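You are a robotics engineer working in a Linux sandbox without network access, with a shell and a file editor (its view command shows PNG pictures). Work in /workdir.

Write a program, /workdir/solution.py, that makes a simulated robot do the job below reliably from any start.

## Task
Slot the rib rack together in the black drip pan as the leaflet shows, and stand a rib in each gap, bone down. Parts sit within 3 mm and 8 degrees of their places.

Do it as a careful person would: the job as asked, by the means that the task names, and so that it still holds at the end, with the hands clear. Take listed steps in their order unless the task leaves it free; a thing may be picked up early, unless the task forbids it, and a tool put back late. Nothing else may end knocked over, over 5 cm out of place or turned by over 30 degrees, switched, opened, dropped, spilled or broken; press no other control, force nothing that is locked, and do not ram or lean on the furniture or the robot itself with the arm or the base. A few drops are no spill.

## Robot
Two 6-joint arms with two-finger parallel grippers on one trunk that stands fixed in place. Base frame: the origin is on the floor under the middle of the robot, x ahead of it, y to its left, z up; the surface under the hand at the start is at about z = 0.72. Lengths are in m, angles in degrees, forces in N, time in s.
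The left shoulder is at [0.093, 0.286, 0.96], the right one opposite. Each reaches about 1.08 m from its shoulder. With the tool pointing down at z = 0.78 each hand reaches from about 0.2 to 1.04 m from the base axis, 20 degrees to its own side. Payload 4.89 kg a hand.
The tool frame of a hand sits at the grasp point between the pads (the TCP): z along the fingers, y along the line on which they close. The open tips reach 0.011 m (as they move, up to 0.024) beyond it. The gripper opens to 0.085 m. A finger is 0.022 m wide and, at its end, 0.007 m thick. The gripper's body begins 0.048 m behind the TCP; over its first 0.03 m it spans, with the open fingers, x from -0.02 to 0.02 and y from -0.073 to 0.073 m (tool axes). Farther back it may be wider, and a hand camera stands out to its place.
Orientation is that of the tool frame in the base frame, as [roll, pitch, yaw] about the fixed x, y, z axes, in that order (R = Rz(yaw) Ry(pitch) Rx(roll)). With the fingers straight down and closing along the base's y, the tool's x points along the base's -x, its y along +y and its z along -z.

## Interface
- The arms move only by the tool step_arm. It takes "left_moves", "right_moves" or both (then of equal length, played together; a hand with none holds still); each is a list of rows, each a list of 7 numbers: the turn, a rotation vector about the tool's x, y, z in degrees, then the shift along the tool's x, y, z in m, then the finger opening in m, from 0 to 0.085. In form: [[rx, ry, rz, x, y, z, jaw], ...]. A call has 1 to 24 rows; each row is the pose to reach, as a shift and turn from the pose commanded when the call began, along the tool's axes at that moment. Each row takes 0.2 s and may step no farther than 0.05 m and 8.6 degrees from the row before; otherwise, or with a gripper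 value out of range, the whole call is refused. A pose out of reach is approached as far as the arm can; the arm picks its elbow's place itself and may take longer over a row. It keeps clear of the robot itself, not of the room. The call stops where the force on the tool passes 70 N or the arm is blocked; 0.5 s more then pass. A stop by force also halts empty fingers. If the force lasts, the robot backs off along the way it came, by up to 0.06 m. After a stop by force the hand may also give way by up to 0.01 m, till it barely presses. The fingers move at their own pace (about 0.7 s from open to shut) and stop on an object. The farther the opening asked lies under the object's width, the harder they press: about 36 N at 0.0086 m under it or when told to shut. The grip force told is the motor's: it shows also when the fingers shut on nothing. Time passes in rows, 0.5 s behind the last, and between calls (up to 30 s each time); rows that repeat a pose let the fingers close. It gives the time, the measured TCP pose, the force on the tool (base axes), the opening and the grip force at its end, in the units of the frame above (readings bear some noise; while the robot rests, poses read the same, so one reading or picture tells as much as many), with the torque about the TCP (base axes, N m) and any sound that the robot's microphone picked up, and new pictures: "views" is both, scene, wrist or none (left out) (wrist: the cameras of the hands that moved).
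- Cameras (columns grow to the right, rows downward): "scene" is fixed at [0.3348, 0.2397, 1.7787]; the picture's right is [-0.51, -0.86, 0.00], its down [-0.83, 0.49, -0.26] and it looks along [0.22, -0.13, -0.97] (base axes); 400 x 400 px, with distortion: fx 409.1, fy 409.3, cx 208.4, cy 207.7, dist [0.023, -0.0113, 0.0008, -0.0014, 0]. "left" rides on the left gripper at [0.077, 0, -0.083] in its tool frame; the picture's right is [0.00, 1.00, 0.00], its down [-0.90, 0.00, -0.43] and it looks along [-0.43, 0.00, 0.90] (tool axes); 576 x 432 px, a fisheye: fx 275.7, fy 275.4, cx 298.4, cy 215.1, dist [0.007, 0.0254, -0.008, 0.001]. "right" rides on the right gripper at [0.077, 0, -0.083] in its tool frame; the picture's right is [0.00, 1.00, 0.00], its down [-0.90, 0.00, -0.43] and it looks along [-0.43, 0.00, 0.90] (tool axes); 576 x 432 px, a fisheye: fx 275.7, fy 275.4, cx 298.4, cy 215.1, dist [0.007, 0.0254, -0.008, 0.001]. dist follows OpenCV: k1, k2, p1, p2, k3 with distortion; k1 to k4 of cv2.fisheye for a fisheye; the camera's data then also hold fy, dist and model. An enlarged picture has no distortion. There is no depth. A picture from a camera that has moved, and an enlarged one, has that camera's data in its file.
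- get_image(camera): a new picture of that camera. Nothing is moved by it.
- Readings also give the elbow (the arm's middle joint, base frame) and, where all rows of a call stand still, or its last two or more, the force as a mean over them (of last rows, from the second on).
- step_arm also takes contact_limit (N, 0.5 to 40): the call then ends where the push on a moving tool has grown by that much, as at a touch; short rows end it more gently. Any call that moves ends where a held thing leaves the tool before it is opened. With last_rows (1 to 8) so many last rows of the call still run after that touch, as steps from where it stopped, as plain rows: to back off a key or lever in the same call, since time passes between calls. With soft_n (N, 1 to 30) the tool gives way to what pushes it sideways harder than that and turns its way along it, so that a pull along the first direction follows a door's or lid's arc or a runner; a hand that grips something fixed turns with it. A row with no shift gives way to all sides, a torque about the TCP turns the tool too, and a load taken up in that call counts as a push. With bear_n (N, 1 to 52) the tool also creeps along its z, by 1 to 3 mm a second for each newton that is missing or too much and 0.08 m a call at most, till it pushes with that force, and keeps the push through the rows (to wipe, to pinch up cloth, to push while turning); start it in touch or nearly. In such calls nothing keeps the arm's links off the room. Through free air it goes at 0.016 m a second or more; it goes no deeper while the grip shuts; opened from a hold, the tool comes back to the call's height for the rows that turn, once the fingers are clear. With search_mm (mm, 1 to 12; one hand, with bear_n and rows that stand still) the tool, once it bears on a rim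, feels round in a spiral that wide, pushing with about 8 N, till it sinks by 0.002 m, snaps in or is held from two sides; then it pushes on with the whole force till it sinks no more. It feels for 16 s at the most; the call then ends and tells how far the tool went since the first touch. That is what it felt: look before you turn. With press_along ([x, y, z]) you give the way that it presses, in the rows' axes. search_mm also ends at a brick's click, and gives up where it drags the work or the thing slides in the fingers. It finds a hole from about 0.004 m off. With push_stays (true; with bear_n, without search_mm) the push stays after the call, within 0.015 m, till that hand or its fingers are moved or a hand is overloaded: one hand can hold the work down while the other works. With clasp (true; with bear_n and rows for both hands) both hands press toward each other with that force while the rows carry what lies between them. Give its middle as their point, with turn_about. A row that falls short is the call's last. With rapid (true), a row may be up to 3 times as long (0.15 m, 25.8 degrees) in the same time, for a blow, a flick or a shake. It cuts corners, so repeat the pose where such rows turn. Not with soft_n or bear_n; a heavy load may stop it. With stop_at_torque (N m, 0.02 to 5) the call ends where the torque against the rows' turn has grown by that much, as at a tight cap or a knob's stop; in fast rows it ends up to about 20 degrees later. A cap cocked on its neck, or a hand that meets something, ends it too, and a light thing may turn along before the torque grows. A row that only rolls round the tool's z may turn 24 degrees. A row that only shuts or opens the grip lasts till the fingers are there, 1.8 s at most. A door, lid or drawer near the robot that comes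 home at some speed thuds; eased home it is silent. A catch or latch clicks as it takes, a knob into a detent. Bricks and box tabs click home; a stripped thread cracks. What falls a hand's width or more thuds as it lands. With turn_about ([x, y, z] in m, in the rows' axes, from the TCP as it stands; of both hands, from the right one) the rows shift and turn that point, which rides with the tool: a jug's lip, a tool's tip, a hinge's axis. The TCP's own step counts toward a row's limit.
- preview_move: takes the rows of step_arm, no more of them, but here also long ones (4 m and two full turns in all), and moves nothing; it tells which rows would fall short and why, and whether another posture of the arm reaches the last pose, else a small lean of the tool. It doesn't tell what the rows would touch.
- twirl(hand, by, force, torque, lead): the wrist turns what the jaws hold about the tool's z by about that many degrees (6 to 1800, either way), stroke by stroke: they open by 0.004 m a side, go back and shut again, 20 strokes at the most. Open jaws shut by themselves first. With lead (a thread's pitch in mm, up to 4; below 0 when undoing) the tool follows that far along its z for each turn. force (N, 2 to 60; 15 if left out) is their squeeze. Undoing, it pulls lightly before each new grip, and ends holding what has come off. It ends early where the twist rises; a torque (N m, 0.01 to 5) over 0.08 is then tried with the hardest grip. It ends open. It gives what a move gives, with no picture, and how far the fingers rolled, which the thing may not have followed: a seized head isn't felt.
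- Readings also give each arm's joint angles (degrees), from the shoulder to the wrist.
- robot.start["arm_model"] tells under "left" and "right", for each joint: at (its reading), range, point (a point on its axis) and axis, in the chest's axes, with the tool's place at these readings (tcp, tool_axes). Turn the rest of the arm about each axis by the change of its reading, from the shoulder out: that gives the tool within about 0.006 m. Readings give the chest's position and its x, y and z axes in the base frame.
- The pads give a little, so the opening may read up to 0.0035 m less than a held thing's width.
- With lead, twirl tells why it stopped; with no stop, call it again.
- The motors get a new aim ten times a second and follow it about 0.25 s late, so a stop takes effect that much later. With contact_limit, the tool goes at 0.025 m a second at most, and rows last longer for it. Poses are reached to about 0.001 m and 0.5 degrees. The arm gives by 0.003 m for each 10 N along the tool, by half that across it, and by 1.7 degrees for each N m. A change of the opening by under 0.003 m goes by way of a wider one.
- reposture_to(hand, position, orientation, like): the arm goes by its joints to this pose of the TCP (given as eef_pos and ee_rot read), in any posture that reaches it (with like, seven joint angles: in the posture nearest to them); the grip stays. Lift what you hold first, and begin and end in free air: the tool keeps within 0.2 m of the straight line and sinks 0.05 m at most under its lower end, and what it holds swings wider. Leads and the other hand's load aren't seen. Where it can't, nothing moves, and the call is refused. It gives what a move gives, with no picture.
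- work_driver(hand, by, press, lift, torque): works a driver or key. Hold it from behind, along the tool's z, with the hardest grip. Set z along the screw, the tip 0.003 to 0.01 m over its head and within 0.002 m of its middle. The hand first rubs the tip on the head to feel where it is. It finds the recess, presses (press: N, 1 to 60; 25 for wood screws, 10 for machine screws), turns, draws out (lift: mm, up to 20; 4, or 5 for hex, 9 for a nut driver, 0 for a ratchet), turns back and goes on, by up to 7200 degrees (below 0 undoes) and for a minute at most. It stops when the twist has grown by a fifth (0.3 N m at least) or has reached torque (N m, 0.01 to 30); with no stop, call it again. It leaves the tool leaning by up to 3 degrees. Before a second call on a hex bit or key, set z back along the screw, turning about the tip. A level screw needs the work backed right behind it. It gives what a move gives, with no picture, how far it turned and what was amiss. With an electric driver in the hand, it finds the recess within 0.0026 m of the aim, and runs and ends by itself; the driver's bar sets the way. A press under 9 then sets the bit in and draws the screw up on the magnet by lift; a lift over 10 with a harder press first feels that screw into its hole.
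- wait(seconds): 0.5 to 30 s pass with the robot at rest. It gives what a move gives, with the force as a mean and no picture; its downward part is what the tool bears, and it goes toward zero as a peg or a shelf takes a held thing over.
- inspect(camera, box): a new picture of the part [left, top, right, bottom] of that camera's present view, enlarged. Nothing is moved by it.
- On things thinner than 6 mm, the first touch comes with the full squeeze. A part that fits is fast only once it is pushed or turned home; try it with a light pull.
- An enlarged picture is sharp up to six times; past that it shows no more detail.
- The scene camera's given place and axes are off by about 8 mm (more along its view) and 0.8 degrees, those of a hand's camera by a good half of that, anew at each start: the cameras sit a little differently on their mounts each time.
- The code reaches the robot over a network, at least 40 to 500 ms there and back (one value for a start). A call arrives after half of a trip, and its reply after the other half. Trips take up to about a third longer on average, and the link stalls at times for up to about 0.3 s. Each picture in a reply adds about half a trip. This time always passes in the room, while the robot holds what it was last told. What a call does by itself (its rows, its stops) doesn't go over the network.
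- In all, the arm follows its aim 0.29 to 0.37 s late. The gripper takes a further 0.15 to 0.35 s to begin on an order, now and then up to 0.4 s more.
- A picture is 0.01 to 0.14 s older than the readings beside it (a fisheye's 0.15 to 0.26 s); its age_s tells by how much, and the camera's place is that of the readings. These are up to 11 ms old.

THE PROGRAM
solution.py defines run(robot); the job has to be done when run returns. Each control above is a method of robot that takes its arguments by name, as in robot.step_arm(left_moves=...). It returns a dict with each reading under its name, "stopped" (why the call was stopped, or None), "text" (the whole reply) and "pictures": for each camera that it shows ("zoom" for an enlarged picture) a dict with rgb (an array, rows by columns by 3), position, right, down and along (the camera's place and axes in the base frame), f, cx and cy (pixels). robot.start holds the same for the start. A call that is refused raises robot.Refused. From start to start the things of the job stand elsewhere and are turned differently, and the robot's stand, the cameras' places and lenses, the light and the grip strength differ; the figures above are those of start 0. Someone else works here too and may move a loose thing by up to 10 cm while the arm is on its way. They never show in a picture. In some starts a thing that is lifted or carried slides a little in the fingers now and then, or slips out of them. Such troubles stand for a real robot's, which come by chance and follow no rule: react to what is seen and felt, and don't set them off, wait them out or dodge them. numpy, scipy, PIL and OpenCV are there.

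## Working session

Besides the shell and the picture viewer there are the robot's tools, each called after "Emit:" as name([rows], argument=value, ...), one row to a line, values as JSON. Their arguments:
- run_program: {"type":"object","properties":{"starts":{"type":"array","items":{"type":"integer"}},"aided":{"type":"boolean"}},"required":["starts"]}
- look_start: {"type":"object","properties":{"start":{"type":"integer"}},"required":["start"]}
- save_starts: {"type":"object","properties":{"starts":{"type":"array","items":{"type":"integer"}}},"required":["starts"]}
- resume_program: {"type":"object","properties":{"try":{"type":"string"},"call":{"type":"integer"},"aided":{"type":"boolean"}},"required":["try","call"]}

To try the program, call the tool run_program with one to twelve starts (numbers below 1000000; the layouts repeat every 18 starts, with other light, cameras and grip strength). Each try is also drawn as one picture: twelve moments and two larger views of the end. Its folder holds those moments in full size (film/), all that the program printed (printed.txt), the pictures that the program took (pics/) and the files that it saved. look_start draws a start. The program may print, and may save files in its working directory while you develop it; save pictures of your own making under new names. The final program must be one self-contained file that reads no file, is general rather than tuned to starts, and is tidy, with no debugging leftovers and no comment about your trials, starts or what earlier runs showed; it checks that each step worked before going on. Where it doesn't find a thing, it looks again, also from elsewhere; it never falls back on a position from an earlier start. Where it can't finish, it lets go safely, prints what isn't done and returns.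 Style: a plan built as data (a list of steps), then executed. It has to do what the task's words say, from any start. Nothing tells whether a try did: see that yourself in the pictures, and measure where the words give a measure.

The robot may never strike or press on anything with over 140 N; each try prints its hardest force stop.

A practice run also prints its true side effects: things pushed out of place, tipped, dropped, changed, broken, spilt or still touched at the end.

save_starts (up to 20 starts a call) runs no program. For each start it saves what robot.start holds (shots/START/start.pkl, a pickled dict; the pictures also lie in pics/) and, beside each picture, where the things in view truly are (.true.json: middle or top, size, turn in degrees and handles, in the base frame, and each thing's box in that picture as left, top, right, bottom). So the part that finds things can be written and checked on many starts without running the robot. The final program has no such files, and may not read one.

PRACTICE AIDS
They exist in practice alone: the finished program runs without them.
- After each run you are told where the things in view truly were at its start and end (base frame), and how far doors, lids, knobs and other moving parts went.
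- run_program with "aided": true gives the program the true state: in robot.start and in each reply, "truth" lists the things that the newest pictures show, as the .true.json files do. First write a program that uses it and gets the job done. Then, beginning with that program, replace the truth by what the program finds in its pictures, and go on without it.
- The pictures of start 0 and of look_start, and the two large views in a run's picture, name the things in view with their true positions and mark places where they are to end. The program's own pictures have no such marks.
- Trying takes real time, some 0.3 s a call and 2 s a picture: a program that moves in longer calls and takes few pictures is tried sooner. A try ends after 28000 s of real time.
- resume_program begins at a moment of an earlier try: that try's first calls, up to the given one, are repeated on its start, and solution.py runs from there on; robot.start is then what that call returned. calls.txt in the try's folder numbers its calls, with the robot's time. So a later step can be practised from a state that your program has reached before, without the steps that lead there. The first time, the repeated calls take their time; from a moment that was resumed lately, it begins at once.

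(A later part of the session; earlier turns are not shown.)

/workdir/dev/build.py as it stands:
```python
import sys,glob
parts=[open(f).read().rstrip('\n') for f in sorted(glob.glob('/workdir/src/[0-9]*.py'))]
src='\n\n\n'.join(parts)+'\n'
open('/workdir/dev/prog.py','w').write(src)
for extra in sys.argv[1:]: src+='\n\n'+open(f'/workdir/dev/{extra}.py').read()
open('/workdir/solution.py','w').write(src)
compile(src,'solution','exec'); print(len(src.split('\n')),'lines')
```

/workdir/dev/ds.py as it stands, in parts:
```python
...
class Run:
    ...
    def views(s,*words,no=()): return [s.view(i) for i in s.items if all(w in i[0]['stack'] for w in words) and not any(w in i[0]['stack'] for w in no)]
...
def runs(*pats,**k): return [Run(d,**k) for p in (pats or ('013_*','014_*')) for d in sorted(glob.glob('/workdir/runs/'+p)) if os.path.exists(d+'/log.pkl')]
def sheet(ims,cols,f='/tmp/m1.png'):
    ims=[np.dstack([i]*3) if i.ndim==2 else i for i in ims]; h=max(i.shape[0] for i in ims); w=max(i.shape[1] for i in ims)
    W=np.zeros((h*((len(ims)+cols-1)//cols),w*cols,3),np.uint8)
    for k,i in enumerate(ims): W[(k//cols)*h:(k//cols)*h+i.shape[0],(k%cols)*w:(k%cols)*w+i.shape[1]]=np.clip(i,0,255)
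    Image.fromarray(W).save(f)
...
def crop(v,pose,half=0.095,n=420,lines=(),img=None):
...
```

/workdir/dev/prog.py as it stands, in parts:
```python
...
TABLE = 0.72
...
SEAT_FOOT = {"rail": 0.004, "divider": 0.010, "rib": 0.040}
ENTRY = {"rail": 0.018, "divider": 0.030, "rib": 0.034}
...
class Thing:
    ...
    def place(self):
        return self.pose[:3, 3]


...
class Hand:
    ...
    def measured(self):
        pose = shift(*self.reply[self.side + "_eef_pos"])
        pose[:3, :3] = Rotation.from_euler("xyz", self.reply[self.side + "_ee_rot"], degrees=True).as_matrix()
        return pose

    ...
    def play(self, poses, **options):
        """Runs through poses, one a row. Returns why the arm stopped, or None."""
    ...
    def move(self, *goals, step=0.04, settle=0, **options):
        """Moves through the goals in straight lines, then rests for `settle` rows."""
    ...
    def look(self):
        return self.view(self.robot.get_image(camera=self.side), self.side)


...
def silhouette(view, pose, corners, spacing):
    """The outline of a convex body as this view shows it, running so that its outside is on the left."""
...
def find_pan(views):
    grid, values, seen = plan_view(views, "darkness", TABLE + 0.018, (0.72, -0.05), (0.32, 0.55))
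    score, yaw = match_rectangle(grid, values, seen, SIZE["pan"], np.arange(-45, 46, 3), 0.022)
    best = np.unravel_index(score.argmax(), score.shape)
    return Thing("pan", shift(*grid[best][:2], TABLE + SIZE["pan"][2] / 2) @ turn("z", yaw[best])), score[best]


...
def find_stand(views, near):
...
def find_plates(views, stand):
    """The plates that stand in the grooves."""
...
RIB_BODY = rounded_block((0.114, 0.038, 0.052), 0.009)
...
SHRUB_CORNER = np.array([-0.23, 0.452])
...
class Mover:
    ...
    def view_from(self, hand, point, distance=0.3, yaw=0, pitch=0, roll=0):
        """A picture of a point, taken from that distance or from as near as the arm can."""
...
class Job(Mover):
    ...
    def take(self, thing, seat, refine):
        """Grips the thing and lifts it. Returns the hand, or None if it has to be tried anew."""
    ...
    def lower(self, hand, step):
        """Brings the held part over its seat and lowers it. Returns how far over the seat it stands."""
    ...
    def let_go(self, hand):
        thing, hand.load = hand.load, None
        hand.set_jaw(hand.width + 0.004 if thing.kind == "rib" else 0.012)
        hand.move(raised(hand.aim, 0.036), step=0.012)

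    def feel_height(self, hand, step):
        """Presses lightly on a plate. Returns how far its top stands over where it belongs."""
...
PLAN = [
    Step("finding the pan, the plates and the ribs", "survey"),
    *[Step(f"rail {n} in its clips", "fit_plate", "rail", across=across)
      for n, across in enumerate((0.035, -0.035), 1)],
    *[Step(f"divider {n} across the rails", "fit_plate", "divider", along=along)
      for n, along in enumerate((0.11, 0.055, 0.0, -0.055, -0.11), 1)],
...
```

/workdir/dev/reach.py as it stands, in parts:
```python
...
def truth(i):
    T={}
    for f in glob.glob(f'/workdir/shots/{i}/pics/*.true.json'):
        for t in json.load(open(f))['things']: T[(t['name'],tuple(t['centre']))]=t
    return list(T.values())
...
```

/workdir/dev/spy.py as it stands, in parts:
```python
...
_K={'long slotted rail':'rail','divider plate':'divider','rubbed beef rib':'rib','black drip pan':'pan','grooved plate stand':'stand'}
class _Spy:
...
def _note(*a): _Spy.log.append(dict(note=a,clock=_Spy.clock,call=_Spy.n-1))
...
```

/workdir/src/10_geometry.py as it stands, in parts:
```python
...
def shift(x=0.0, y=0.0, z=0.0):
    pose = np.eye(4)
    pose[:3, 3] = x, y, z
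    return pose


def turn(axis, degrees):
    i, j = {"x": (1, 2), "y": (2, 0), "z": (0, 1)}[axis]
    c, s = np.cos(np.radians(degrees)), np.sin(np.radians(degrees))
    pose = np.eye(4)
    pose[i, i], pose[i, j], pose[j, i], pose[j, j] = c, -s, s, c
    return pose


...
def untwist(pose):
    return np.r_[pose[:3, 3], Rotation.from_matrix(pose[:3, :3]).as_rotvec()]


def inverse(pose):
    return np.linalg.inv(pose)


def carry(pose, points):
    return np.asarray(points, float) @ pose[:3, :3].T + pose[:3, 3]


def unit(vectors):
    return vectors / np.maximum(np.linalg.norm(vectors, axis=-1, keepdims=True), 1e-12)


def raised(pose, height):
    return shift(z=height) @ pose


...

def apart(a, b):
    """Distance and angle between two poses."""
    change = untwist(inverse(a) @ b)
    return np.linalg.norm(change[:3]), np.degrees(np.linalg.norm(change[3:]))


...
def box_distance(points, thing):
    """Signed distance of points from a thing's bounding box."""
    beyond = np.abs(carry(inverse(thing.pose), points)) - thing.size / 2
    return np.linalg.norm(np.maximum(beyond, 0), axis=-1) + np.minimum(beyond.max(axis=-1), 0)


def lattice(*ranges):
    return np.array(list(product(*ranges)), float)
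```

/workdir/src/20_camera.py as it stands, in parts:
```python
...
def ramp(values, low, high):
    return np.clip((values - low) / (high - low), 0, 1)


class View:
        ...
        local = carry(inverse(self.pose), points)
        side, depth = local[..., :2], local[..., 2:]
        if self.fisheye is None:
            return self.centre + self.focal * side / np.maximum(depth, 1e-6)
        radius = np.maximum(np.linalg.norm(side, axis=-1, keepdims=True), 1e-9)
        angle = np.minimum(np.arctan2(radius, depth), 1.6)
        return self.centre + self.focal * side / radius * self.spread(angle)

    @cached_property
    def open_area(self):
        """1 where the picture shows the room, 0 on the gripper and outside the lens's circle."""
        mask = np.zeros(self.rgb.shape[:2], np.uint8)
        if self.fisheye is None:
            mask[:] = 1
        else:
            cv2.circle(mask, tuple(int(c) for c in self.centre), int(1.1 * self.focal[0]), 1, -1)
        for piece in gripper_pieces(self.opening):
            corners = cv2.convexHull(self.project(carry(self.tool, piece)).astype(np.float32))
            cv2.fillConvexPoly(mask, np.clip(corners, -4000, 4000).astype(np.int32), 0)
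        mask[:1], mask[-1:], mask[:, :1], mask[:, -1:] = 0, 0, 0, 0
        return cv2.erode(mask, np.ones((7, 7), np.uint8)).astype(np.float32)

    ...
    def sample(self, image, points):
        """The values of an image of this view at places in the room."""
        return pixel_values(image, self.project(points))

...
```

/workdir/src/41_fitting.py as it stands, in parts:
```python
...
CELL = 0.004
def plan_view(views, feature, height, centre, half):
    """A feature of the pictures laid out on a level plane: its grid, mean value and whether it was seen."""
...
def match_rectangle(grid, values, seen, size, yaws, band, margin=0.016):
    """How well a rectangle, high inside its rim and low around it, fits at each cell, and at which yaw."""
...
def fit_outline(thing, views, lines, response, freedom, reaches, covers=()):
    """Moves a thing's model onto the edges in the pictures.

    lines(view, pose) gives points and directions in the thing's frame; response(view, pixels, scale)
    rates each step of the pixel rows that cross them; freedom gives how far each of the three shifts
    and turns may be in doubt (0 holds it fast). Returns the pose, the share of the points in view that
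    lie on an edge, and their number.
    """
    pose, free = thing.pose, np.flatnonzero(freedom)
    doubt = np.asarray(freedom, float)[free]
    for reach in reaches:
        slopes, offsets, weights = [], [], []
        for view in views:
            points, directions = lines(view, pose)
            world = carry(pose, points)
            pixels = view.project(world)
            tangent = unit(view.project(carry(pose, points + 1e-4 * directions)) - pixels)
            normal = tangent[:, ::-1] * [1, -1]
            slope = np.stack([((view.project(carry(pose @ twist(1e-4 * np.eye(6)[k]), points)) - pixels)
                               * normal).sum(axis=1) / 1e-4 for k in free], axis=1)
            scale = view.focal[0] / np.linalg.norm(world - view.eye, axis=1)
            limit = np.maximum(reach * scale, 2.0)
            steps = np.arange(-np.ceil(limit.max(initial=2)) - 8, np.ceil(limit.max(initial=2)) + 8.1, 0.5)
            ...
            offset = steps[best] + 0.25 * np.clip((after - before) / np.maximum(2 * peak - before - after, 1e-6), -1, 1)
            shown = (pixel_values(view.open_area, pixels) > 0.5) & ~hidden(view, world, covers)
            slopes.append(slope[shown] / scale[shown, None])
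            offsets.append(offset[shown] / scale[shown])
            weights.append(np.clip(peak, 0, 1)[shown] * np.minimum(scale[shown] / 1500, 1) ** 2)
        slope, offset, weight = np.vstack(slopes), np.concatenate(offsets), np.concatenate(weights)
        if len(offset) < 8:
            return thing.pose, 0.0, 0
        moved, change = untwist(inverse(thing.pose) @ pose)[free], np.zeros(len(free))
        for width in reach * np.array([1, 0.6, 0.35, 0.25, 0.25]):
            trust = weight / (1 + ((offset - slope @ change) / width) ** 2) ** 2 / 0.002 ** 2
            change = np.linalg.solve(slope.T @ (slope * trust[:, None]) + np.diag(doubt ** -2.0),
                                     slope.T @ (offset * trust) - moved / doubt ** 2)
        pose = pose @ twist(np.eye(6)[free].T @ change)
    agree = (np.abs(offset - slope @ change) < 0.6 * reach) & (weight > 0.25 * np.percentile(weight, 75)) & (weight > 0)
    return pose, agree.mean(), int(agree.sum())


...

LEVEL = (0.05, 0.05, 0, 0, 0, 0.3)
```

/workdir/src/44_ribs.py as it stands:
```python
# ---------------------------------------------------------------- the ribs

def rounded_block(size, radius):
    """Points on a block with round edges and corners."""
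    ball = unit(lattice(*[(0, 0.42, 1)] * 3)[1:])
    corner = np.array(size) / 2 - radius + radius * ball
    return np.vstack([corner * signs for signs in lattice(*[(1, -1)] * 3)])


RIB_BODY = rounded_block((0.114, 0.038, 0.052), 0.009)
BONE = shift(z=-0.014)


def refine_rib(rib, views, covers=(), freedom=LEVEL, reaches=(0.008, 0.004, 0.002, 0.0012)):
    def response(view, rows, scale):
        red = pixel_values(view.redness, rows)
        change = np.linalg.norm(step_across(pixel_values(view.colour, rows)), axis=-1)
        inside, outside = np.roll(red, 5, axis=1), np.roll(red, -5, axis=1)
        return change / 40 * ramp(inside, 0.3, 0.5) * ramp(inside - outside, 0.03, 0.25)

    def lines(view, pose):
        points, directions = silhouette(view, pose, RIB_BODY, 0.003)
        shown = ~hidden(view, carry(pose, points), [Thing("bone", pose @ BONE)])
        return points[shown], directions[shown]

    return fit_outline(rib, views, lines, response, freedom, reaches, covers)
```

View /tmp/m1.png

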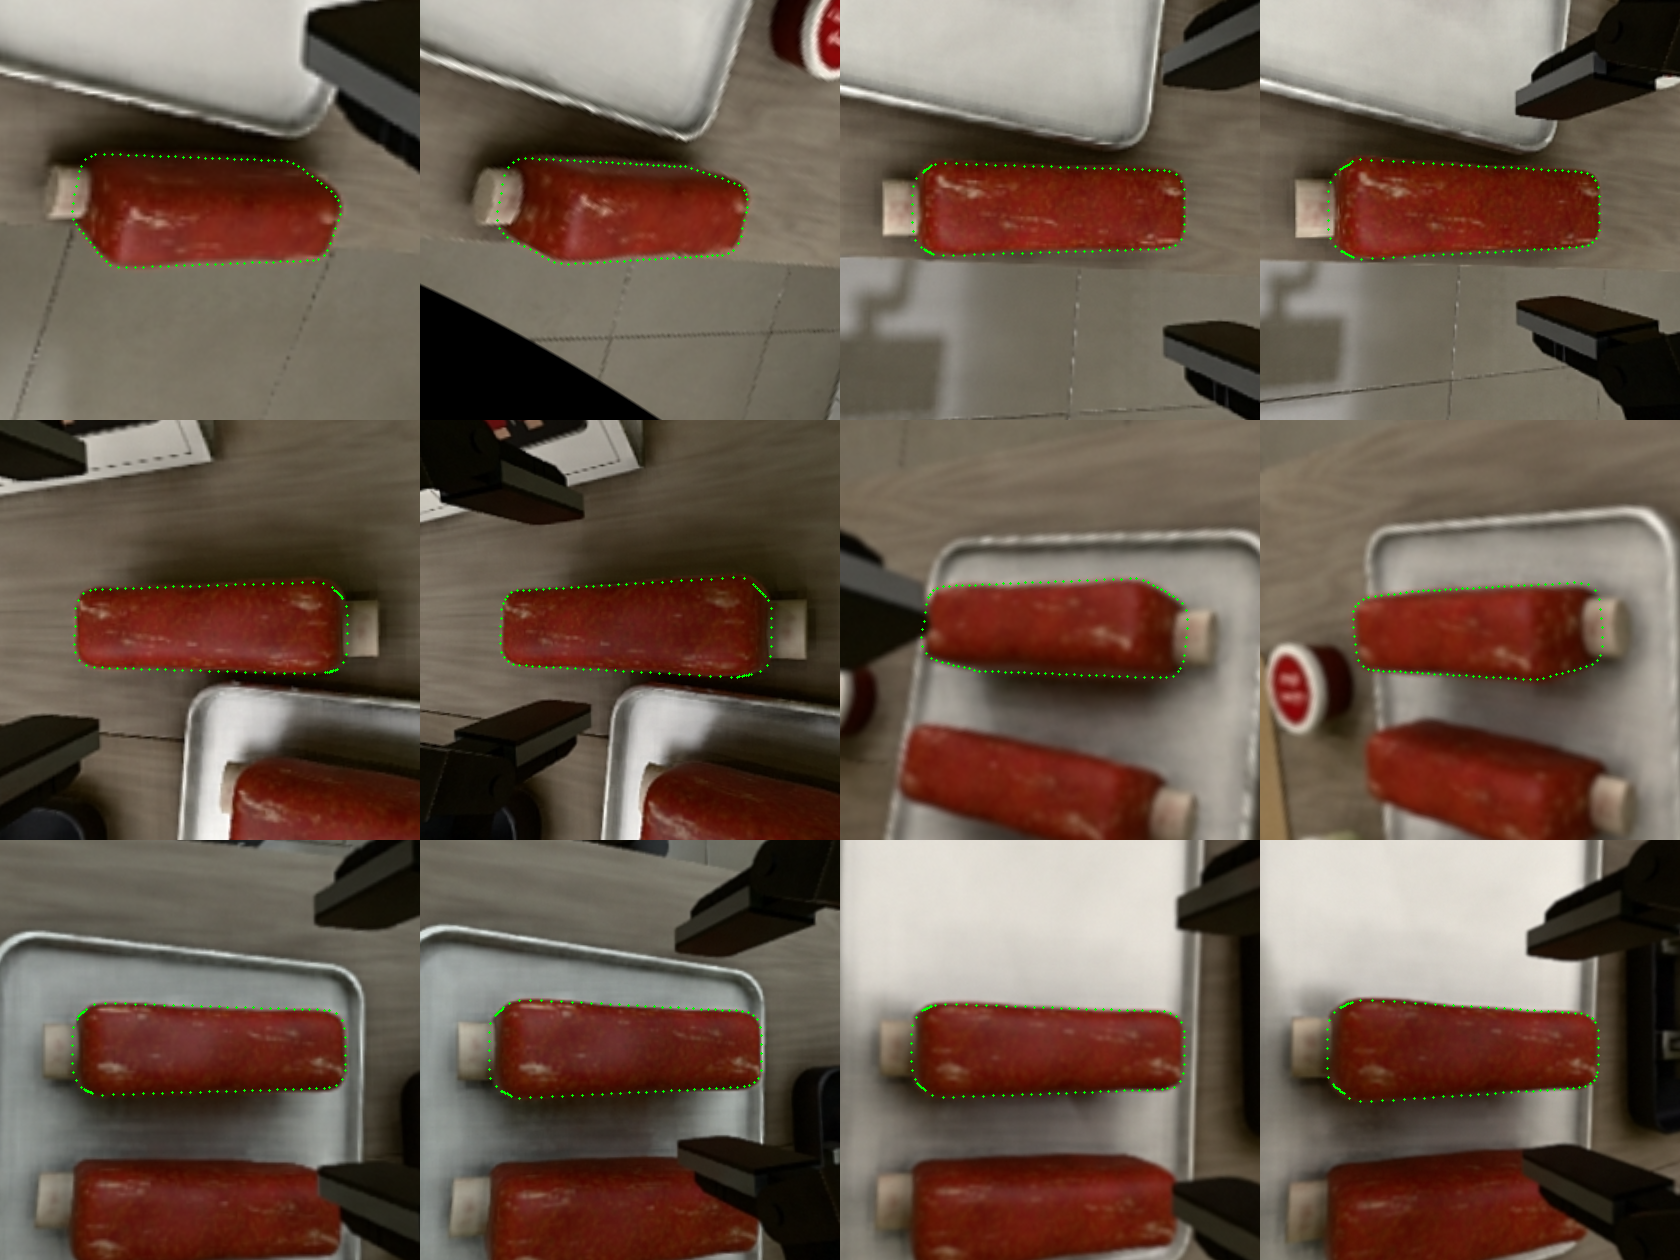

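```bash
cd /workdir; python3 - <<'E'
p='/workdir/src/41_fitting.py'; s=open(p).read()
s=s.replace('''    rates each step of the pixel rows that cross them; freedom gives how far each of the three shifts
    and turns may be in doubt (0 holds it fast). Returns the pose, the share of the points in view that
    lie on an edge, and their number.
    """
    pose, free = thing.pose, np.flatnonzero(freedom)
''','''    rates each step of the pixel rows that cross them; freedom gives how far each of the three shifts
    and turns of the levelled thing may be in doubt (0 holds it fast). Returns the pose, the share of
    the points in view that lie on an edge, and their number.
    """
    pose = start = levelled(thing.pose)
    attitude, free = inverse(start) @ thing.pose, np.flatnonzero(freedom)
''').replace('''            points, directions = lines(view, pose)
''','''            points, directions = (carry(attitude, part) for part in lines(view, pose @ attitude))
''').replace("untwist(inverse(thing.pose) @ pose)[free]","untwist(inverse(start) @ pose)[free]").replace("    return pose, agree.mean(), int(agree.sum())","    return pose @ attitude, agree.mean(), int(agree.sum())")
s=s.replace('''LEVEL = (0.05, 0.05, 0, 0, 0, 0.3)''','''def peaks(score, least, radius):
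    """The cells that top their surroundings, the best first."""
    width = 2 * int(radius / CELL) + 1
    cells = np.argwhere((score >= cv2.dilate(score, np.ones((width, width), np.uint8))) & (score > least))
    return sorted(map(tuple, cells), key=lambda cell: -score[cell])


def best_views(views, point, count):
    """The views that show a point from nearest by."""
    shown = [view for view in views if view.sample(view.open_area, point[None])[0] > 0.5]
    return sorted(shown, key=lambda view: np.linalg.norm(view.eye - point))[:count]


LEVEL = (0.05, 0.05, 0, 0, 0, 0.3)
FREE = (0.05, 0.05, 0.03, 0.3, 0.3, 0.3)''')
open(p,'w').write(s)
p='/workdir/src/10_geometry.py'; s=open(p).read()
s=s.replace('''def apart(a, b):''','''def levelled(pose):
    """The level pose at the same place whose x axis heads the same way."""
    return shift(*pose[:3, 3]) @ turn("z", np.degrees(np.arctan2(pose[1, 0], pose[0, 0])))


def tilt(pose, axis=2):
    """The angle between one of a pose's axes and straight up."""
    return np.degrees(np.arccos(np.clip(pose[2, axis], -1, 1)))


def apart(a, b):''')
open(p,'w').write(s)
p='/workdir/src/20_camera.py'; s=open(p).read()
s=s.replace('''    @cached_property
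    def darkness(self):''','''    @cached_property
    def meatiness(self):
        return ramp(self.redness, 0.32, 0.48)

    @cached_property
    def darkness(self):''')
open(p,'w').write(s)
p='/workdir/src/44_ribs.py'; s=open(p).read()
s=s.replace("rounded_block((0.114, 0.038, 0.052), 0.009)","rounded_block((0.1185, 0.036, 0.0505), 0.0095)")
s+='''

def bone_evidence(pose, views):
    """How much more meat the end faces show over their middle than under it: over 0 if the bone is at -z."""
    total, weights = 0.0, 0.3
    for view, end in product(views, (1, -1)):
        facing = unit(carry(inverse(pose), view.eye) - (0.06 * end, 0, 0))[0] * end
        over, under = (carry(pose, lattice([0.06 * end], (-0.006, 0, 0.006), [z])) for z in (0.013, -0.013))
        weight = ramp(facing, 0.25, 0.6) * view.sample(view.open_area, np.vstack([over, under])).min()
        total += weight * (view.sample(view.meatiness, over).mean() - view.sample(view.meatiness, under).mean())
        weights += weight
    return total / weights


def come_to_rest(pose):
    """A rib's pose, made level if it is nearly so."""
    level = levelled(pose)
    square = min((level @ turn("x", roll) for roll in (0, 90, 180, 270)), key=lambda other: apart(other, pose)[1])
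    return square if apart(square, pose)[1] < 7 else pose


def find_ribs(views, centre, half, covers=()):
    """The ribs that lie within `half` of a centre, whichever way up."""
    guesses = []
    for foot in (0.002, SEAT_FOOT["rib"]):
        grid, values, seen = plan_view(views, "meatiness", TABLE + foot + 0.034, centre, half)
        score, yaw = match_rectangle(grid, values, seen, (0.118, 0.04), np.arange(-90, 90, 6), 0.02, 0.012)
        for cell in peaks(score, 0.3, 0.02)[:8]:
            flat = shift(*grid[cell][:2], TABLE + foot) @ turn("z", yaw[cell])
            guesses += [raised(flat, 0.026), raised(flat, 0.019) @ turn("x", 90)]
    ribs = []
    for _ in range(2):
        fits = []
        for guess in guesses:
            near = best_views(views, guess[:3, 3], 6)
            others = [rib for rib in ribs if np.linalg.norm(rib.place - guess[:3, 3]) > 0.03]
            if len(near) > 1:
                pose, share, count = refine_rib(Thing("rib", guess), near, [*covers, *others], FREE,
                                                (0.012, 0.007, 0.004, 0.002))
                fits.append((share * (count > 60), pose, near))
        ribs = []
        for share, pose, near in sorted(fits, key=lambda fit: -fit[0]):
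            rib = Thing("rib", come_to_rest(pose))
            if share > 0.45 and all(box_distance(pose[:3, 3], other) > 0.008 for other in ribs):
                upright = tilt(rib.pose) < 45
                if bone_evidence(rib.pose, near) < (-0.15 if upright else 0):
                    rib.pose = rib.pose @ turn("x", 180)
                rib.share, rib.bone = share, bone_evidence(rib.pose, near)
                ribs.append(rib)
        guesses = [rib.pose for rib in ribs]
    return ribs
'''
open(p,'w').write(s)
E
cd dev; cat > t.py <<'E'
from ds import *
for r in runs():
    V=r.views('survey'); P=V[0].get('pan')[0]; T=[]
    for v in V: T+=[t for t in v.get('rib') if all(np.linalg.norm(t.place-o.place)>0.02 for o in T)]
    t0=time.time(); F=find_ribs(V,P.place+(0.02,-0.1,0),(0.34,0.45)); print(r.name,len(T),f'{time.time()-t0:.1f}s',end=' ')
    for f in F:
        t=min(T,key=lambda t:np.linalg.norm(t.place-f.place)); e=(f.place-t.place)*1e3
        print(f'[{e[0]:.1f} {e[1]:.1f} {e[2]:.1f} t{tilt(f.pose):.0f} s{f.share:.2f} b{f.bone:.2f}]',end=' ')
    print()
E
python3 t.py
```

```text
013_start38 4 2.3s [0.7 0.0 -0.6 t0 s0.99 b0.77] [0.5 -0.1 -0.6 t0 s0.97 b0.84] [-0.4 -0.5 -0.0 t0 s0.91 b0.38] [1.4 0.3 -0.2 t0 s0.87 b0.89] 
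014_start36 4 2.4s [-0.2 0.5 -2.0 t0 s0.94 b0.74] [0.6 0.7 -0.9 t0 s0.92 b0.83] [0.1 -0.3 -1.2 t0 s0.91 b0.74] [4.2 -2.1 -1.5 t98 s0.70 b0.16] [87.8 248.9 33.0 t90 s0.49 b0.00] 
014_start41 4 2.2s [-0.0 -0.4 -0.2 t0 s0.99 b0.91] [0.8 -0.3 -0.4 t0 s0.96 b0.88] [0.7 0.6 -0.3 t0 s0.92 b0.83] [0.1 0.5 0.1 t0 s0.89 b0.82] [-46.8 184.0 37.1 t90 s0.49 b0.00] 
014_start43 4 2.3s [0.1 0.1 -1.7 t0 s0.97 b0.90] [-0.2 0.2 -1.6 t0 s0.94 b0.78] [-0.3 0.5 -1.3 t0 s0.93 b0.79] [-0.2 0.5 -0.9 t0 s0.91 b0.84] 
014_start45 4 2.1s [-0.3 1.1 -0.6 t0 s0.97 b0.79] [0.6 0.8 -0.9 t0 s0.94 b0.82] [-0.2 0.4 -1.1 t0 s0.93 b0.52] [-0.4 1.0 -1.4 t0 s0.85 b0.83] 
014_start48 4 2.3s [1.6 1.0 -1.4 t0 s0.98 b0.79] [1.6 0.3 -1.5 t0 s0.98 b0.85] [0.2 0.6 -0.6 t0 s0.95 b0.94] [1.9 1.2 -1.8 t0 s0.85 b0.83] 
014_start50 4 2.2s [-1.3 -0.1 -1.2 t0 s0.99 b0.80] [-0.9 0.3 -0.9 t0 s0.98 b0.72] [0.2 -0.7 -1.0 t0 s0.97 b0.71] [-0.6 0.4 -1.1 t0 s0.86 b0.83] 
014_start53 4 2.5s [0.3 -0.7 -0.9 t0 s0.98 b0.89] [0.0 0.7 -0.2 t0 s0.98 b0.85] [0.9 -1.0 -1.9 t0 s0.94 b0.59] [0.1 -0.5 -1.1 t0 s0.82 b0.80] 
```

```bash
cd /workdir; cat > dev/e6.py <<'E'
def _tr(kind,near):
    t=min((t for t in _Spy.truth if _K[t['name']]==kind),key=lambda t:np.linalg.norm(np.array(t['centre'])-near))
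    return f"{np.round((np.array(t['centre'])-near)*1e3)} t{t['tilt']}"
def _run(robot):
    job=Job(robot); job.pan=find_pan(0); job.shrub=job.pan.place[:2]+SHRUB_CORNER; job.ribs=find_ribs(0,0)
    job.view_from(job.hands['left'],job.pan.place+(0,0.2,0),0.27); job.stand=find_stand(0,0); job.stock=find_plates(0,0)
    def trial(step,offs):
        plate=min((p for p in job.stock if p.kind==step.part),key=lambda p:carry(inverse(job.stand.pose),p.place)@(0.1,1,0))
        seat=job.seat(step); hand=job.take(plate,seat,refine_plate); job.stock.remove(plate)
        job.carry(hand,raised(seat@hand.held,0.11))
        for a,b,search in offs:
            goal=seat@shift(a/1e3,b/1e3)@hand.held
            hand.move(raised(goal,ENTRY[step.part]+0.006),settle=2); f0=hand.force
            st=hand.move(raised(goal,-0.001),step=0.003,contact_limit=5); hand.look()
            s=f'{step.part[0]} {a} {b}: {(hand.measured[2,3]-goal[2,3])*1e3:.1f} F{np.round(hand.force-f0)} T{hand.reply[hand.side+"_torque"]} {_tr(step.part,seat[:3,3])}'
            if search:
                hand.play([hand.aim]*2,bear_n=8,search_mm=5); hand.aim=hand.measured; hand.look()
                s+=f' => {(hand.measured[2,3]-goal[2,3])*1e3:.1f} {_tr(step.part,seat[:3,3])}'; _note('text',hand.reply['text'][-400:],hand.reply['stopped'])
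            _note('res',s); hand.move(raised(hand.aim,0.02),step=0.01)
        _note('final',job.lower(hand,step)); job.let_go(hand); _note('feel',job.feel_height(hand,step)); job.fitted[step]=plate
    trial(PLAN[1],[(0.8,0,0),(-0.8,0,0),(1.5,0,0),(-1.5,0,0),(0,2,0),(2.5,0,1)])
    trial(PLAN[2],[(0,3,0),(0,-4.5,1),(-3,1,1)])
    trial(PLAN[3],[(1.5,0,0),(2.5,0,0),(0,2,0),(0,-3,0),(4.5,0,1)])
    trial(PLAN[4],[(0,4.5,1),(-4,-4,1)])
E
python3 dev/build.py spy stub e6
```

```text
1269 lines
```

Emit:
run_program(starts=[43], aided=true)

```text
start 43: the program ran to its end; ended at 277 s after 175 calls; force stops 0; side effects: none; picture: runs/015_start43/film.png
truly, at the start (base frame, m): long slotted rail middle [0.713, 0.29, 0.746], turned 1.0 degrees; long slotted rail middle [0.713, 0.325, 0.746], turned 1.0 degrees; divider plate middle [0.636, 0.359, 0.76], turned 1.0 degrees; divider plate middle [0.788, 0.362, 0.76], turned 1.0 degrees; divider plate middle [0.635, 0.394, 0.76], turned 1.0 degrees; divider plate middle [0.787, 0.397, 0.76], turned 1.0 degrees; divider plate middle [0.635, 0.429, 0.76], turned 1.0 degrees; rubbed beef rib middle [0.677, -0.202, 0.75], turned -87.0 degrees; rubbed beef rib middle [0.747, -0.201, 0.75], turned -92.0 degrees; rubbed beef rib middle [0.817, -0.2, 0.75], turned -88.0 degrees; rubbed beef rib middle [0.911, -0.208, 0.75], turned -85.0 degrees; grooved plate stand middle [0.712, 0.36, 0.73], turned -89.0 degrees; glaze cup middle [0.68, -0.346, 0.735], turned -90.0 degrees; white rib tray middle [0.782, -0.201, 0.727], turned -89.0 degrees; black drip pan middle [0.76, 0.093, 0.732], turned -90.0 degrees; slaw cup middle [0.8, -0.346, 0.735], turned -90.0 degrees
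truly, at the end (base frame, m): long slotted rail middle [0.795, 0.093, 0.742], turned 90.0 degrees; long slotted rail middle [0.725, 0.094, 0.742], turned 90.0 degrees; divider plate middle [0.76, 0.204, 0.762], turned 0.0 degrees; divider plate middle [0.76, 0.149, 0.762], turned 0.0 degrees; divider plate middle [0.635, 0.394, 0.76], turned 1.0 degrees; divider plate middle [0.787, 0.397, 0.76], turned 1.0 degrees; divider plate middle [0.635, 0.429, 0.76], turned 1.0 degrees; rubbed beef rib middle [0.677, -0.202, 0.75], turned -87.0 degrees; rubbed beef rib middle [0.747, -0.201, 0.75], turned -92.0 degrees; rubbed beef rib middle [0.817, -0.2, 0.75], turned -88.0 degrees; rubbed beef rib middle [0.911, -0.208, 0.75], turned -85.0 degrees; black drip pan middle [0.76, 0.093, 0.732], turned -90.0 degrees; grooved plate stand middle [0.712, 0.36, 0.73], turned -89.0 degrees; rib rack leaflet middle [1.117, 0.072, 0.853], turned -88.0 degrees; brown takeaway box left lid wing middle [0.627, -0.543, 0.721], turned to 0.0 degrees (shut 90.0, open 0.0); white rib tray middle [0.782, -0.201, 0.727], turned -89.0 degrees
truly, parts that move: brown takeaway box left lid wing turns from 90 (shut) to 0 (open) degrees: 0 at the start, 0 to 0 on the way, 0 at the end; brown takeaway box left back ear turns from 90 (shut) to 0 (open) degrees: 0 at the start, 0 to 0 on the way, 0 at the end; brown takeaway box left side turns from 90 (shut) to 0 (open) degrees: 0 at the start, 0 to 0 on the way, 0 at the end
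```

```bash
cd /workdir; python3 dev/lg.py 015_start43 | grep -v "take\|lower\|feel_h" | cut -c1-520
```

```text
19 28 res r 0.8 0: 8.7 F[ 1. -1.  1.] T[0.03, -0.03, 0.01] [0. 1. 9.] t4
23 34 res r -0.8 0: 8.0 F[0. 0. 1.] T[-0.05, -0.01, 0.03] [1. 0. 8.] t4
27 39 res r 1.5 0: 9.1 F[-1.  0. -0.] T[0.05, 0.02, 0.03] [0. 2. 9.] t4
31 44 res r -1.5 0: -0.2 F[1. 1. 1.] T[-0.03, -0.03, -0.01] [ 0. -1.  0.] t0
35 50 res r 0 2: 7.5 F[ 4. -1.  0.] T[-0.01, 0.02, 0.05] [-1.  0.  8.] t3
  !! 40 62.2 ['trial', '_run', 'run'] [] stopped in row 2 (left hand): it sank and bears again, or is held from two sides; the comm
41 62 text 3]
right_elbow: [-0.0319, -0.3334, 1.3657]
left joints allow a turn about the tool's z of: [280.0, -70.0]
the left tool went since the first touch: [0.0001, -0.0027, -0.0091]
chest position: [-0.0, -0.0, 0.9599]
chest axes: [[1.0, 0.0, 0.0], [0.0, 1.0, 0.0], [0.0, 0.0, 1.0]]
stopped in row 2 (left hand): it sank and bears again, or is held from two sides; the commanded pose is now the measured one stopped in row 2 (left hand): it sank and bears again, or is held from two sides; the commanded pose is now the measured one
41 62 res r 2.5 0: 9.1 F[ 0. -1.  0.] T[-0.02, -0.04, -0.02] [0. 4. 9.] t4 => 0.1 [0. 0. 0.] t1
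48 72 final -0.0001
53 81 feel -0.0002
69 104 res r 0 3: 17.9 F[0. 0. 0.] T[-0.03, 0.0, 0.02] [-3.  0. 18.] t1
  !! 74 114.2 ['trial', '_run', 'run'] [] stopped in row 2 (left hand): it sank and bears again, or is held from two sides; the comm
75 114 text 3]
right_elbow: [-0.0319, -0.3334, 1.3657]
left joints allow a turn about the tool's z of: [280.0, -70.0]
the left tool went since the first touch: [-0.0027, 0.0004, -0.0092]
chest position: [-0.0, -0.0, 0.9599]
chest axes: [[1.0, 0.0, 0.0], [0.0, 1.0, 0.0], [0.0, 0.0, 1.0]]
stopped in row 2 (left hand): it sank and bears again, or is held from two sides; the commanded pose is now the measured one stopped in row 2 (left hand): it sank and bears again, or is held from two sides; the commanded pose is now the measured one
75 114 res r 0 -4.5: 17.8 F[0. 1. 2.] T[0.04, 0.01, -0.01] [ 4.  0. 18.] t0 => 8.6 [1. 1. 9.] t4
  !! 80 125.1 ['trial', '_run', 'run'] [] stopped in row 2 (left hand): it sank and bears again, or is held from two sides; the comm
81 125 text -40.3]
right_elbow: [-0.0319, -0.3334, 1.3657]
left joints allow a turn about the tool's z of: [280.0, -70.0]
the left tool went since the first touch: [0.0, 0.0028, -0.0091]
chest position: [-0.0, -0.0, 0.9599]
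chest axes: [[1.0, 0.0, 0.0], [0.0, 1.0, 0.0], [0.0, 0.0, 1.0]]
stopped in row 2 (left hand): it sank and bears again, or is held from two sides; the commanded pose is now the measured one stopped in row 2 (left hand): it sank and bears again, or is held from two sides; the commanded pose is now the measured one
81 125 res r -3 1: 9.0 F[-0. -0.  1.] T[-0.04, -0.04, -0.08] [-1. -4.  9.] t4 => -0.3 [0. 0. 0.] t0
88 134 final 0.0065
93 143 feel -0.0001
109 166 res d 1.5 0: 17.6 F[-1. -1. -0.] T[-0.08, 0.01, 0.0] [ 1.  1. 12.] t0
113 172 res d 2.5 0: 18.3 F[ 0. -0.  0.] T[0.03, 0.01, 0.01] [ 2.  0. 12.] t0
117 177 res d 0 2: 19.1 F[-0. -1.  0.] T[-0.1, 0.06, -0.02] [-1.  1. 13.] t1
121 182 res d 0 -3: 22.3 F[-1. -0.  3.] T[-0.04, -0.09, 0.03] [ 0. -3. 16.] t0
  !! 126 196.4 ['trial', '_run', 'run'] [] stopped in row 2 (left hand): it sank and bears again, or is held from two sides; the comm
127 196 text 
right_elbow: [-0.0319, -0.3334, 1.3657]
left joints allow a turn about the tool's z of: [180.0, -160.0]
the left tool went since the first touch: [-0.0025, -0.0017, -0.0135]
chest position: [-0.0, -0.0, 0.9599]
chest axes: [[1.0, 0.0, 0.0], [0.0, 1.0, 0.0], [0.0, 0.0, 1.0]]
stopped in row 2 (left hand): it sank and bears again, or is held from two sides; the commanded pose is now the measured one stopped in row 2 (left hand): it sank and bears again, or is held from two sides; the commanded pose is now the measured one
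127 196 res d 4.5 0: 20.3 F[-0.  0.  1.] T[0.04, -0.02, 0.0] [ 4.  0. 14.] t0 => 6.9 [ 1. -1.  1.] t1
134 206 final 0.0061
139 217 feel -0.0001
  !! 156 246.9 ['trial', '_run', 'run'] [] stopped in row 2 (left hand): it sank and bears again, or is held from two sides; the comm
157 247 text _elbow: [-0.0319, -0.3334, 1.3657]
left joints allow a turn about the tool's z of: [180.0, -160.0]
the left tool went since the first touch: [0.0035, -0.0034, -0.0139]
chest position: [-0.0, -0.0, 0.9599]
chest axes: [[1.0, 0.0, 0.0001], [0.0, 1.0, 0.0], [-0.0001, 0.0, 1.0]]
stopped in row 2 (left hand): it sank and bears again, or is held from two sides; the commanded pose is now the measured one stopped in row 2 (left hand): it sank and bears again, or is held from two sides; the commanded pose is now the measured one
157 247 res d 0 4.5: 15.7 F[-1.  0.  1.] T[0.01, -0.06, -0.04] [ 0.  5. 16.] t0 => 1.8 [2. 1. 2.] t3
  !! 162 256.9 ['trial', '_run', 'run'] [] stopped in row 2 (left hand): it sank and bears again, or is held from two sides; the comm
163 257 text 3]
right_elbow: [-0.0319, -0.3334, 1.3657]
left joints allow a turn about the tool's z of: [180.0, -160.0]
the left tool went since the first touch: [0.0064, -0.0016, -0.013]
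chest position: [-0.0, -0.0, 0.9599]
chest axes: [[1.0, 0.0, 0.0], [0.0, 1.0, 0.0], [0.0, 0.0, 1.0]]
stopped in row 2 (left hand): it sank and bears again, or is held from two sides; the commanded pose is now the measured one stopped in row 2 (left hand): it sank and bears again, or is held from two sides; the commanded pose is now the measured one
163 257 res d -4 -4: 29.6 F[-1.  0.  2.] T[-0.02, -0.11, 0.01] [-4. -4. 30.] t0 => 16.6 [ 2. -6. 17.] t2
170 267 final 0.0054
175 277 feel -0.0001
```

```bash
cd /workdir/dev; cat > t.py <<'E'
from ds import *
A=[];B=[];C=[];ims=[]
for r in runs():
    for v in r.views('stand_rib'):
        if not v.get('rib'): continue
        t=min(v.get('rib'),key=lambda t:np.linalg.norm(t.place-v.tool[:3,3])); oth=[o for o in v.get('rib') if o is not t]
        g=Thing('rib',t.pose@shift(0.002,0.001)@turn('z',1))
        if 'check_pan' in v.stack:
            g=Thing('rib',t.pose@shift(0.003,0,0.005))
            q,sh,n=refine_rib(g,[v],(),(0.01,0.001,0.01,0,0.08,0.01)); L=B
        elif 'take' in v.stack:
            if v.opening>0.045: continue
            q,sh,n=refine_rib(g,[v]); L=A
        else:
            q,sh,n=refine_rib(g,[v],oth+v.get('divider')); L=C
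            if len(ims)<12: ims.append(crop(v,t.pose,lines=[(carry(q,silhouette(v,q,RIB_BODY,0.004)[0]),(0,255,0))]))
        e=untwist(inverse(t.pose)@q); sg=np.sign(t.pose[:3,0]@v.tool[:3,0]); L.append([e[0]*1e3*sg,e[1]*1e3*sg,e[2]*1e3,np.degrees(e[4])*sg,np.degrees(e[5]),sh,n,t.tilt])
for n,L in(('gripped',A),('carried',B),('placed',C)):
    L=np.array(L); print(n,len(L)); print(' mean',L.mean(0),'\n std',L.std(0),'\n max',np.abs(L).max(0),'min share',np.sort(L[:,5])[:4])
sheet(ims,4)
E
python3 t.py
```

```text
gripped 24
 mean [ 0.78 -0.44  0.    0.   -0.04  0.92 74.75  0.  ] 
 std [0.79 0.63 0.   0.   0.29 0.07 6.25 0.  ] 
 max [ 2.08  1.88  0.    0.    0.53  1.   83.    0.  ] min share [0.72 0.82 0.83 0.83]
carried 48
 mean [ 1.59 -0.17  1.3  -0.57 -0.    0.8  65.25  2.33] 
 std [ 0.6   0.43  0.94  0.73  0.05  0.21 16.67  4.96] 
 max [ 3.85  0.93  5.12  1.97  0.12  1.   84.   20.  ] min share [0.25 0.26 0.27 0.27]
placed 24
 mean [ 1.43 -0.32  0.    0.    0.09  0.89 93.42  1.67] 
 std [ 0.58  1.45  0.    0.    0.34  0.13 12.9   7.99] 
 max [  2.25   6.74   0.     0.     1.46   0.99 105.    40.  ] min share [0.36 0.67 0.84 0.85]
```

View /tmp/m1.png

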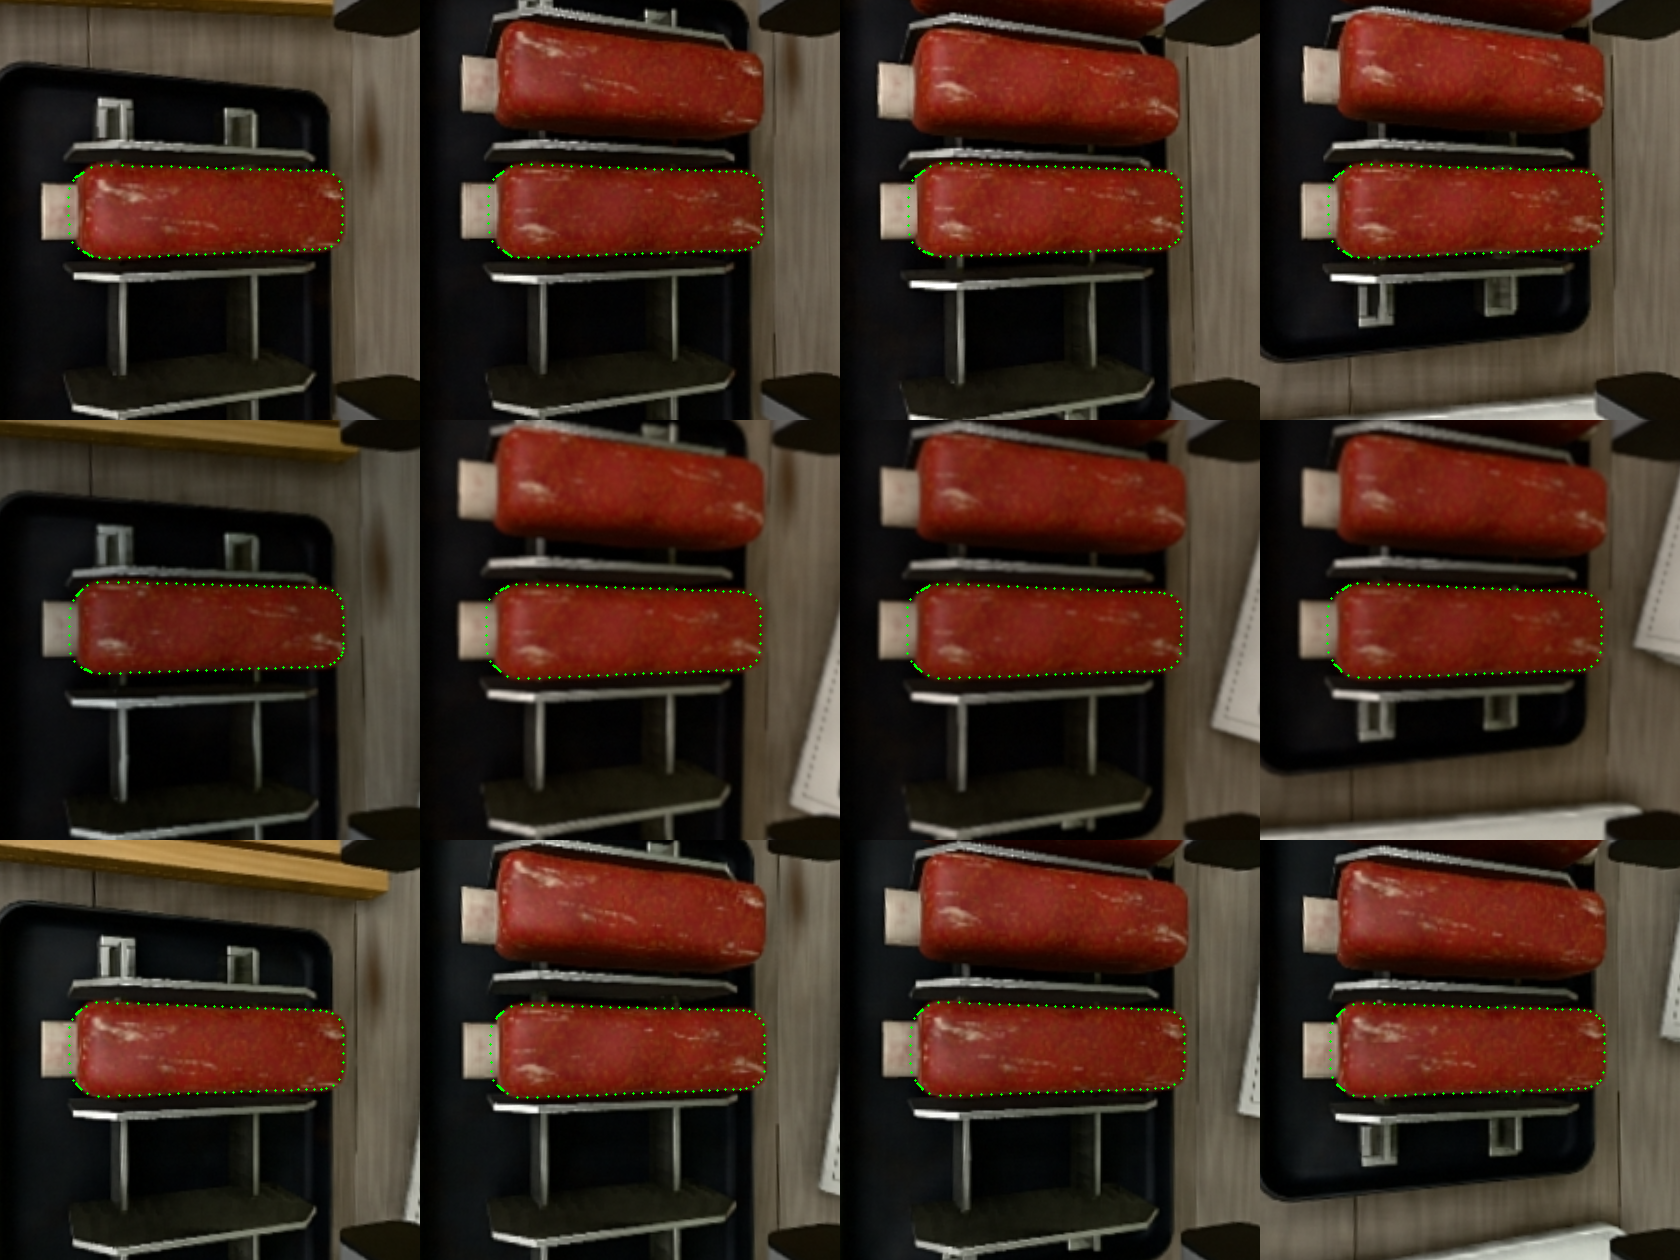

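```bash
cd /workdir/dev; cat > t2.py <<'E'
from ds import *
data=[]
for r in runs():
    V=r.views('survey')[:6]
    t=V[0].get('rib')[0]; data.append((0,t,V,[o for o in V[0].get('rib') if o is not t]))
    for k,v in enumerate(r.views('stand_rib')):
        if not v.get('rib') or 'check_pan' in v.stack: continue
        t=min(v.get('rib'),key=lambda t:np.linalg.norm(t.place-v.tool[:3,3])); oth=[o for o in v.get('rib') if o is not t]
        if t.tilt or np.linalg.norm((t.place-v.tool[:3,3])[:2])>0.04: continue
        if 'take' in v.stack:
            if k%2: data.append((1 if v.opening>0.045 else 2,t,[v],oth))
        else: data.append((3,t,[v],oth+v.get('divider')))
def ev(p):
    Lt,Lb,W,H,r,dz=p
    B=rounded_block(np.array([Lb,W,H]),r); B[:,0]-=np.sign(B[:,0])*(B[:,2]>0)*(Lb-Lt)/2; prog.RIB_BODY=(B+[0,0,dz])/1000; E=[]
    for k,t,V,C in data:
        q,sh,n=refine_rib(Thing('rib',t.pose),V,C,reaches=(0.003,0.0012)); e=untwist(inverse(t.pose)@q); E.append([e[0]*1e3*np.sign(t.pose[:3,0]@V[0].tool[:3,0]),e[1]*1e3,sh,k])
    E=np.array(E); M=np.array([E[E[:,3]==k,:3].mean(0) for k in range(4)])
    return M[:,2].mean()-0.05*(M[:,0]**2).mean(),M
p=np.array([117,118.5,36,50.5,9.5,0]); best=ev(p)[0]
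for step in(1,0.5):
    for k in range(6):
        for sg in(1,-1):
            while True:
                q=p.copy(); q[k]+=sg*step; s=ev(q)[0]
                if s>best: best,p=s,q
                else: break
    print(p,best,ev(p)[1].T)
E
time python3 t2.py
```

```text
[117.  118.5  36.   50.5   9.5   0. ] nan [[0.21 0.8   nan 2.14]
 [0.28 0.28  nan 0.02]
 [0.79 0.94  nan 0.82]]
[117.  118.5  36.   50.5   9.5   0. ] nan [[0.21 0.8   nan 2.14]
 [0.28 0.28  nan 0.02]
 [0.79 0.94  nan 0.82]]/workdir/dev/t2.py:18: RuntimeWarning: Mean of empty slice.
  E=np.array(E); M=np.array([E[E[:,3]==k,:3].mean(0) for k in range(4)])
numpy/_core/_methods.py:136: RuntimeWarning: invalid value encountered in divide
  ret = um.true_divide(

real	0m23.134s
user	0m22.564s
sys	0m0.612s
```

```bash
cd /workdir/dev; sed -i 's/if k%2: data.append/if k%2 or v.opening<0.045: data.append/; s/p=np.array(\[117,/p=np.array([119,/' t2.py; time python3 t2.py
```

```text
[119.  119.5  36.   49.5   9.5   0. ] 0.8624117192872366 [[0.2  0.54 0.35 1.15]
 [0.29 0.28 0.44 0.04]
 [0.78 0.95 0.9  0.91]]
[119.5 119.5  36.5  48.5   9.5   0. ] 0.8936634003482311 [[-0.07  0.18 -0.06  0.68]
 [ 0.28  0.29  0.44  0.01]
 [ 0.75  0.97  0.93  0.96]]
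real	0m27.613s
user	0m27.123s
sys	0m0.672s
```

```bash
cd /workdir; sed -i 's/rounded_block((0.1185, 0.036, 0.0505), 0.0095)/rounded_block((0.1195, 0.0365, 0.0495), 0.0095)/; s/if share > 0.45 and all(box/if share > 0.58 and all(box/' src/44_ribs.py; cd dev; cat > t.py <<'E'
from ds import *
from reach import truth
import matplotlib; matplotlib.use('Agg'); import matplotlib.pyplot as plt
fig,ax=plt.subplots(3,6,figsize=(20,11))
names=set()
for i in range(18):
    a=ax.flat[i]
    for t in truth(i):
        names.add(t['name'])
        if 'centre' not in t or 'size' not in t: continue
        c=np.array(t['centre']); s=t['size']; P=carry(shift(*c)@turn('z',t.get('yaw',0)),np.array([[1,1,0],[1,-1,0],[-1,-1,0],[-1,1,0],[1,1,0]])*np.array(s)/2)
        col='r' if 'beef' in t['name'] else 'b' if 'leaflet' in t['name'] else 'k' if 'pan' in t['name'] else 'g' if 'cup' in t['name'] else '0.6'
        a.plot(-P[:,1],P[:,0],col,lw=1)
    a.set_xlim(-0.55,0.75);a.set_ylim(0.4,1.3);a.set_aspect('equal');a.set_title(i)
plt.tight_layout(); plt.savefig('/tmp/m1.png',dpi=90); print(names)
E
python3 t.py
```

```text
Traceback (most recent call last):
  File "/workdir/dev/t.py", line 3, in <module>
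    import matplotlib; matplotlib.use('Agg'); import matplotlib.pyplot as plt
    ^^^^^^^^^^^^^^^^^
ModuleNotFoundError: No module named 'matplotlib'
```

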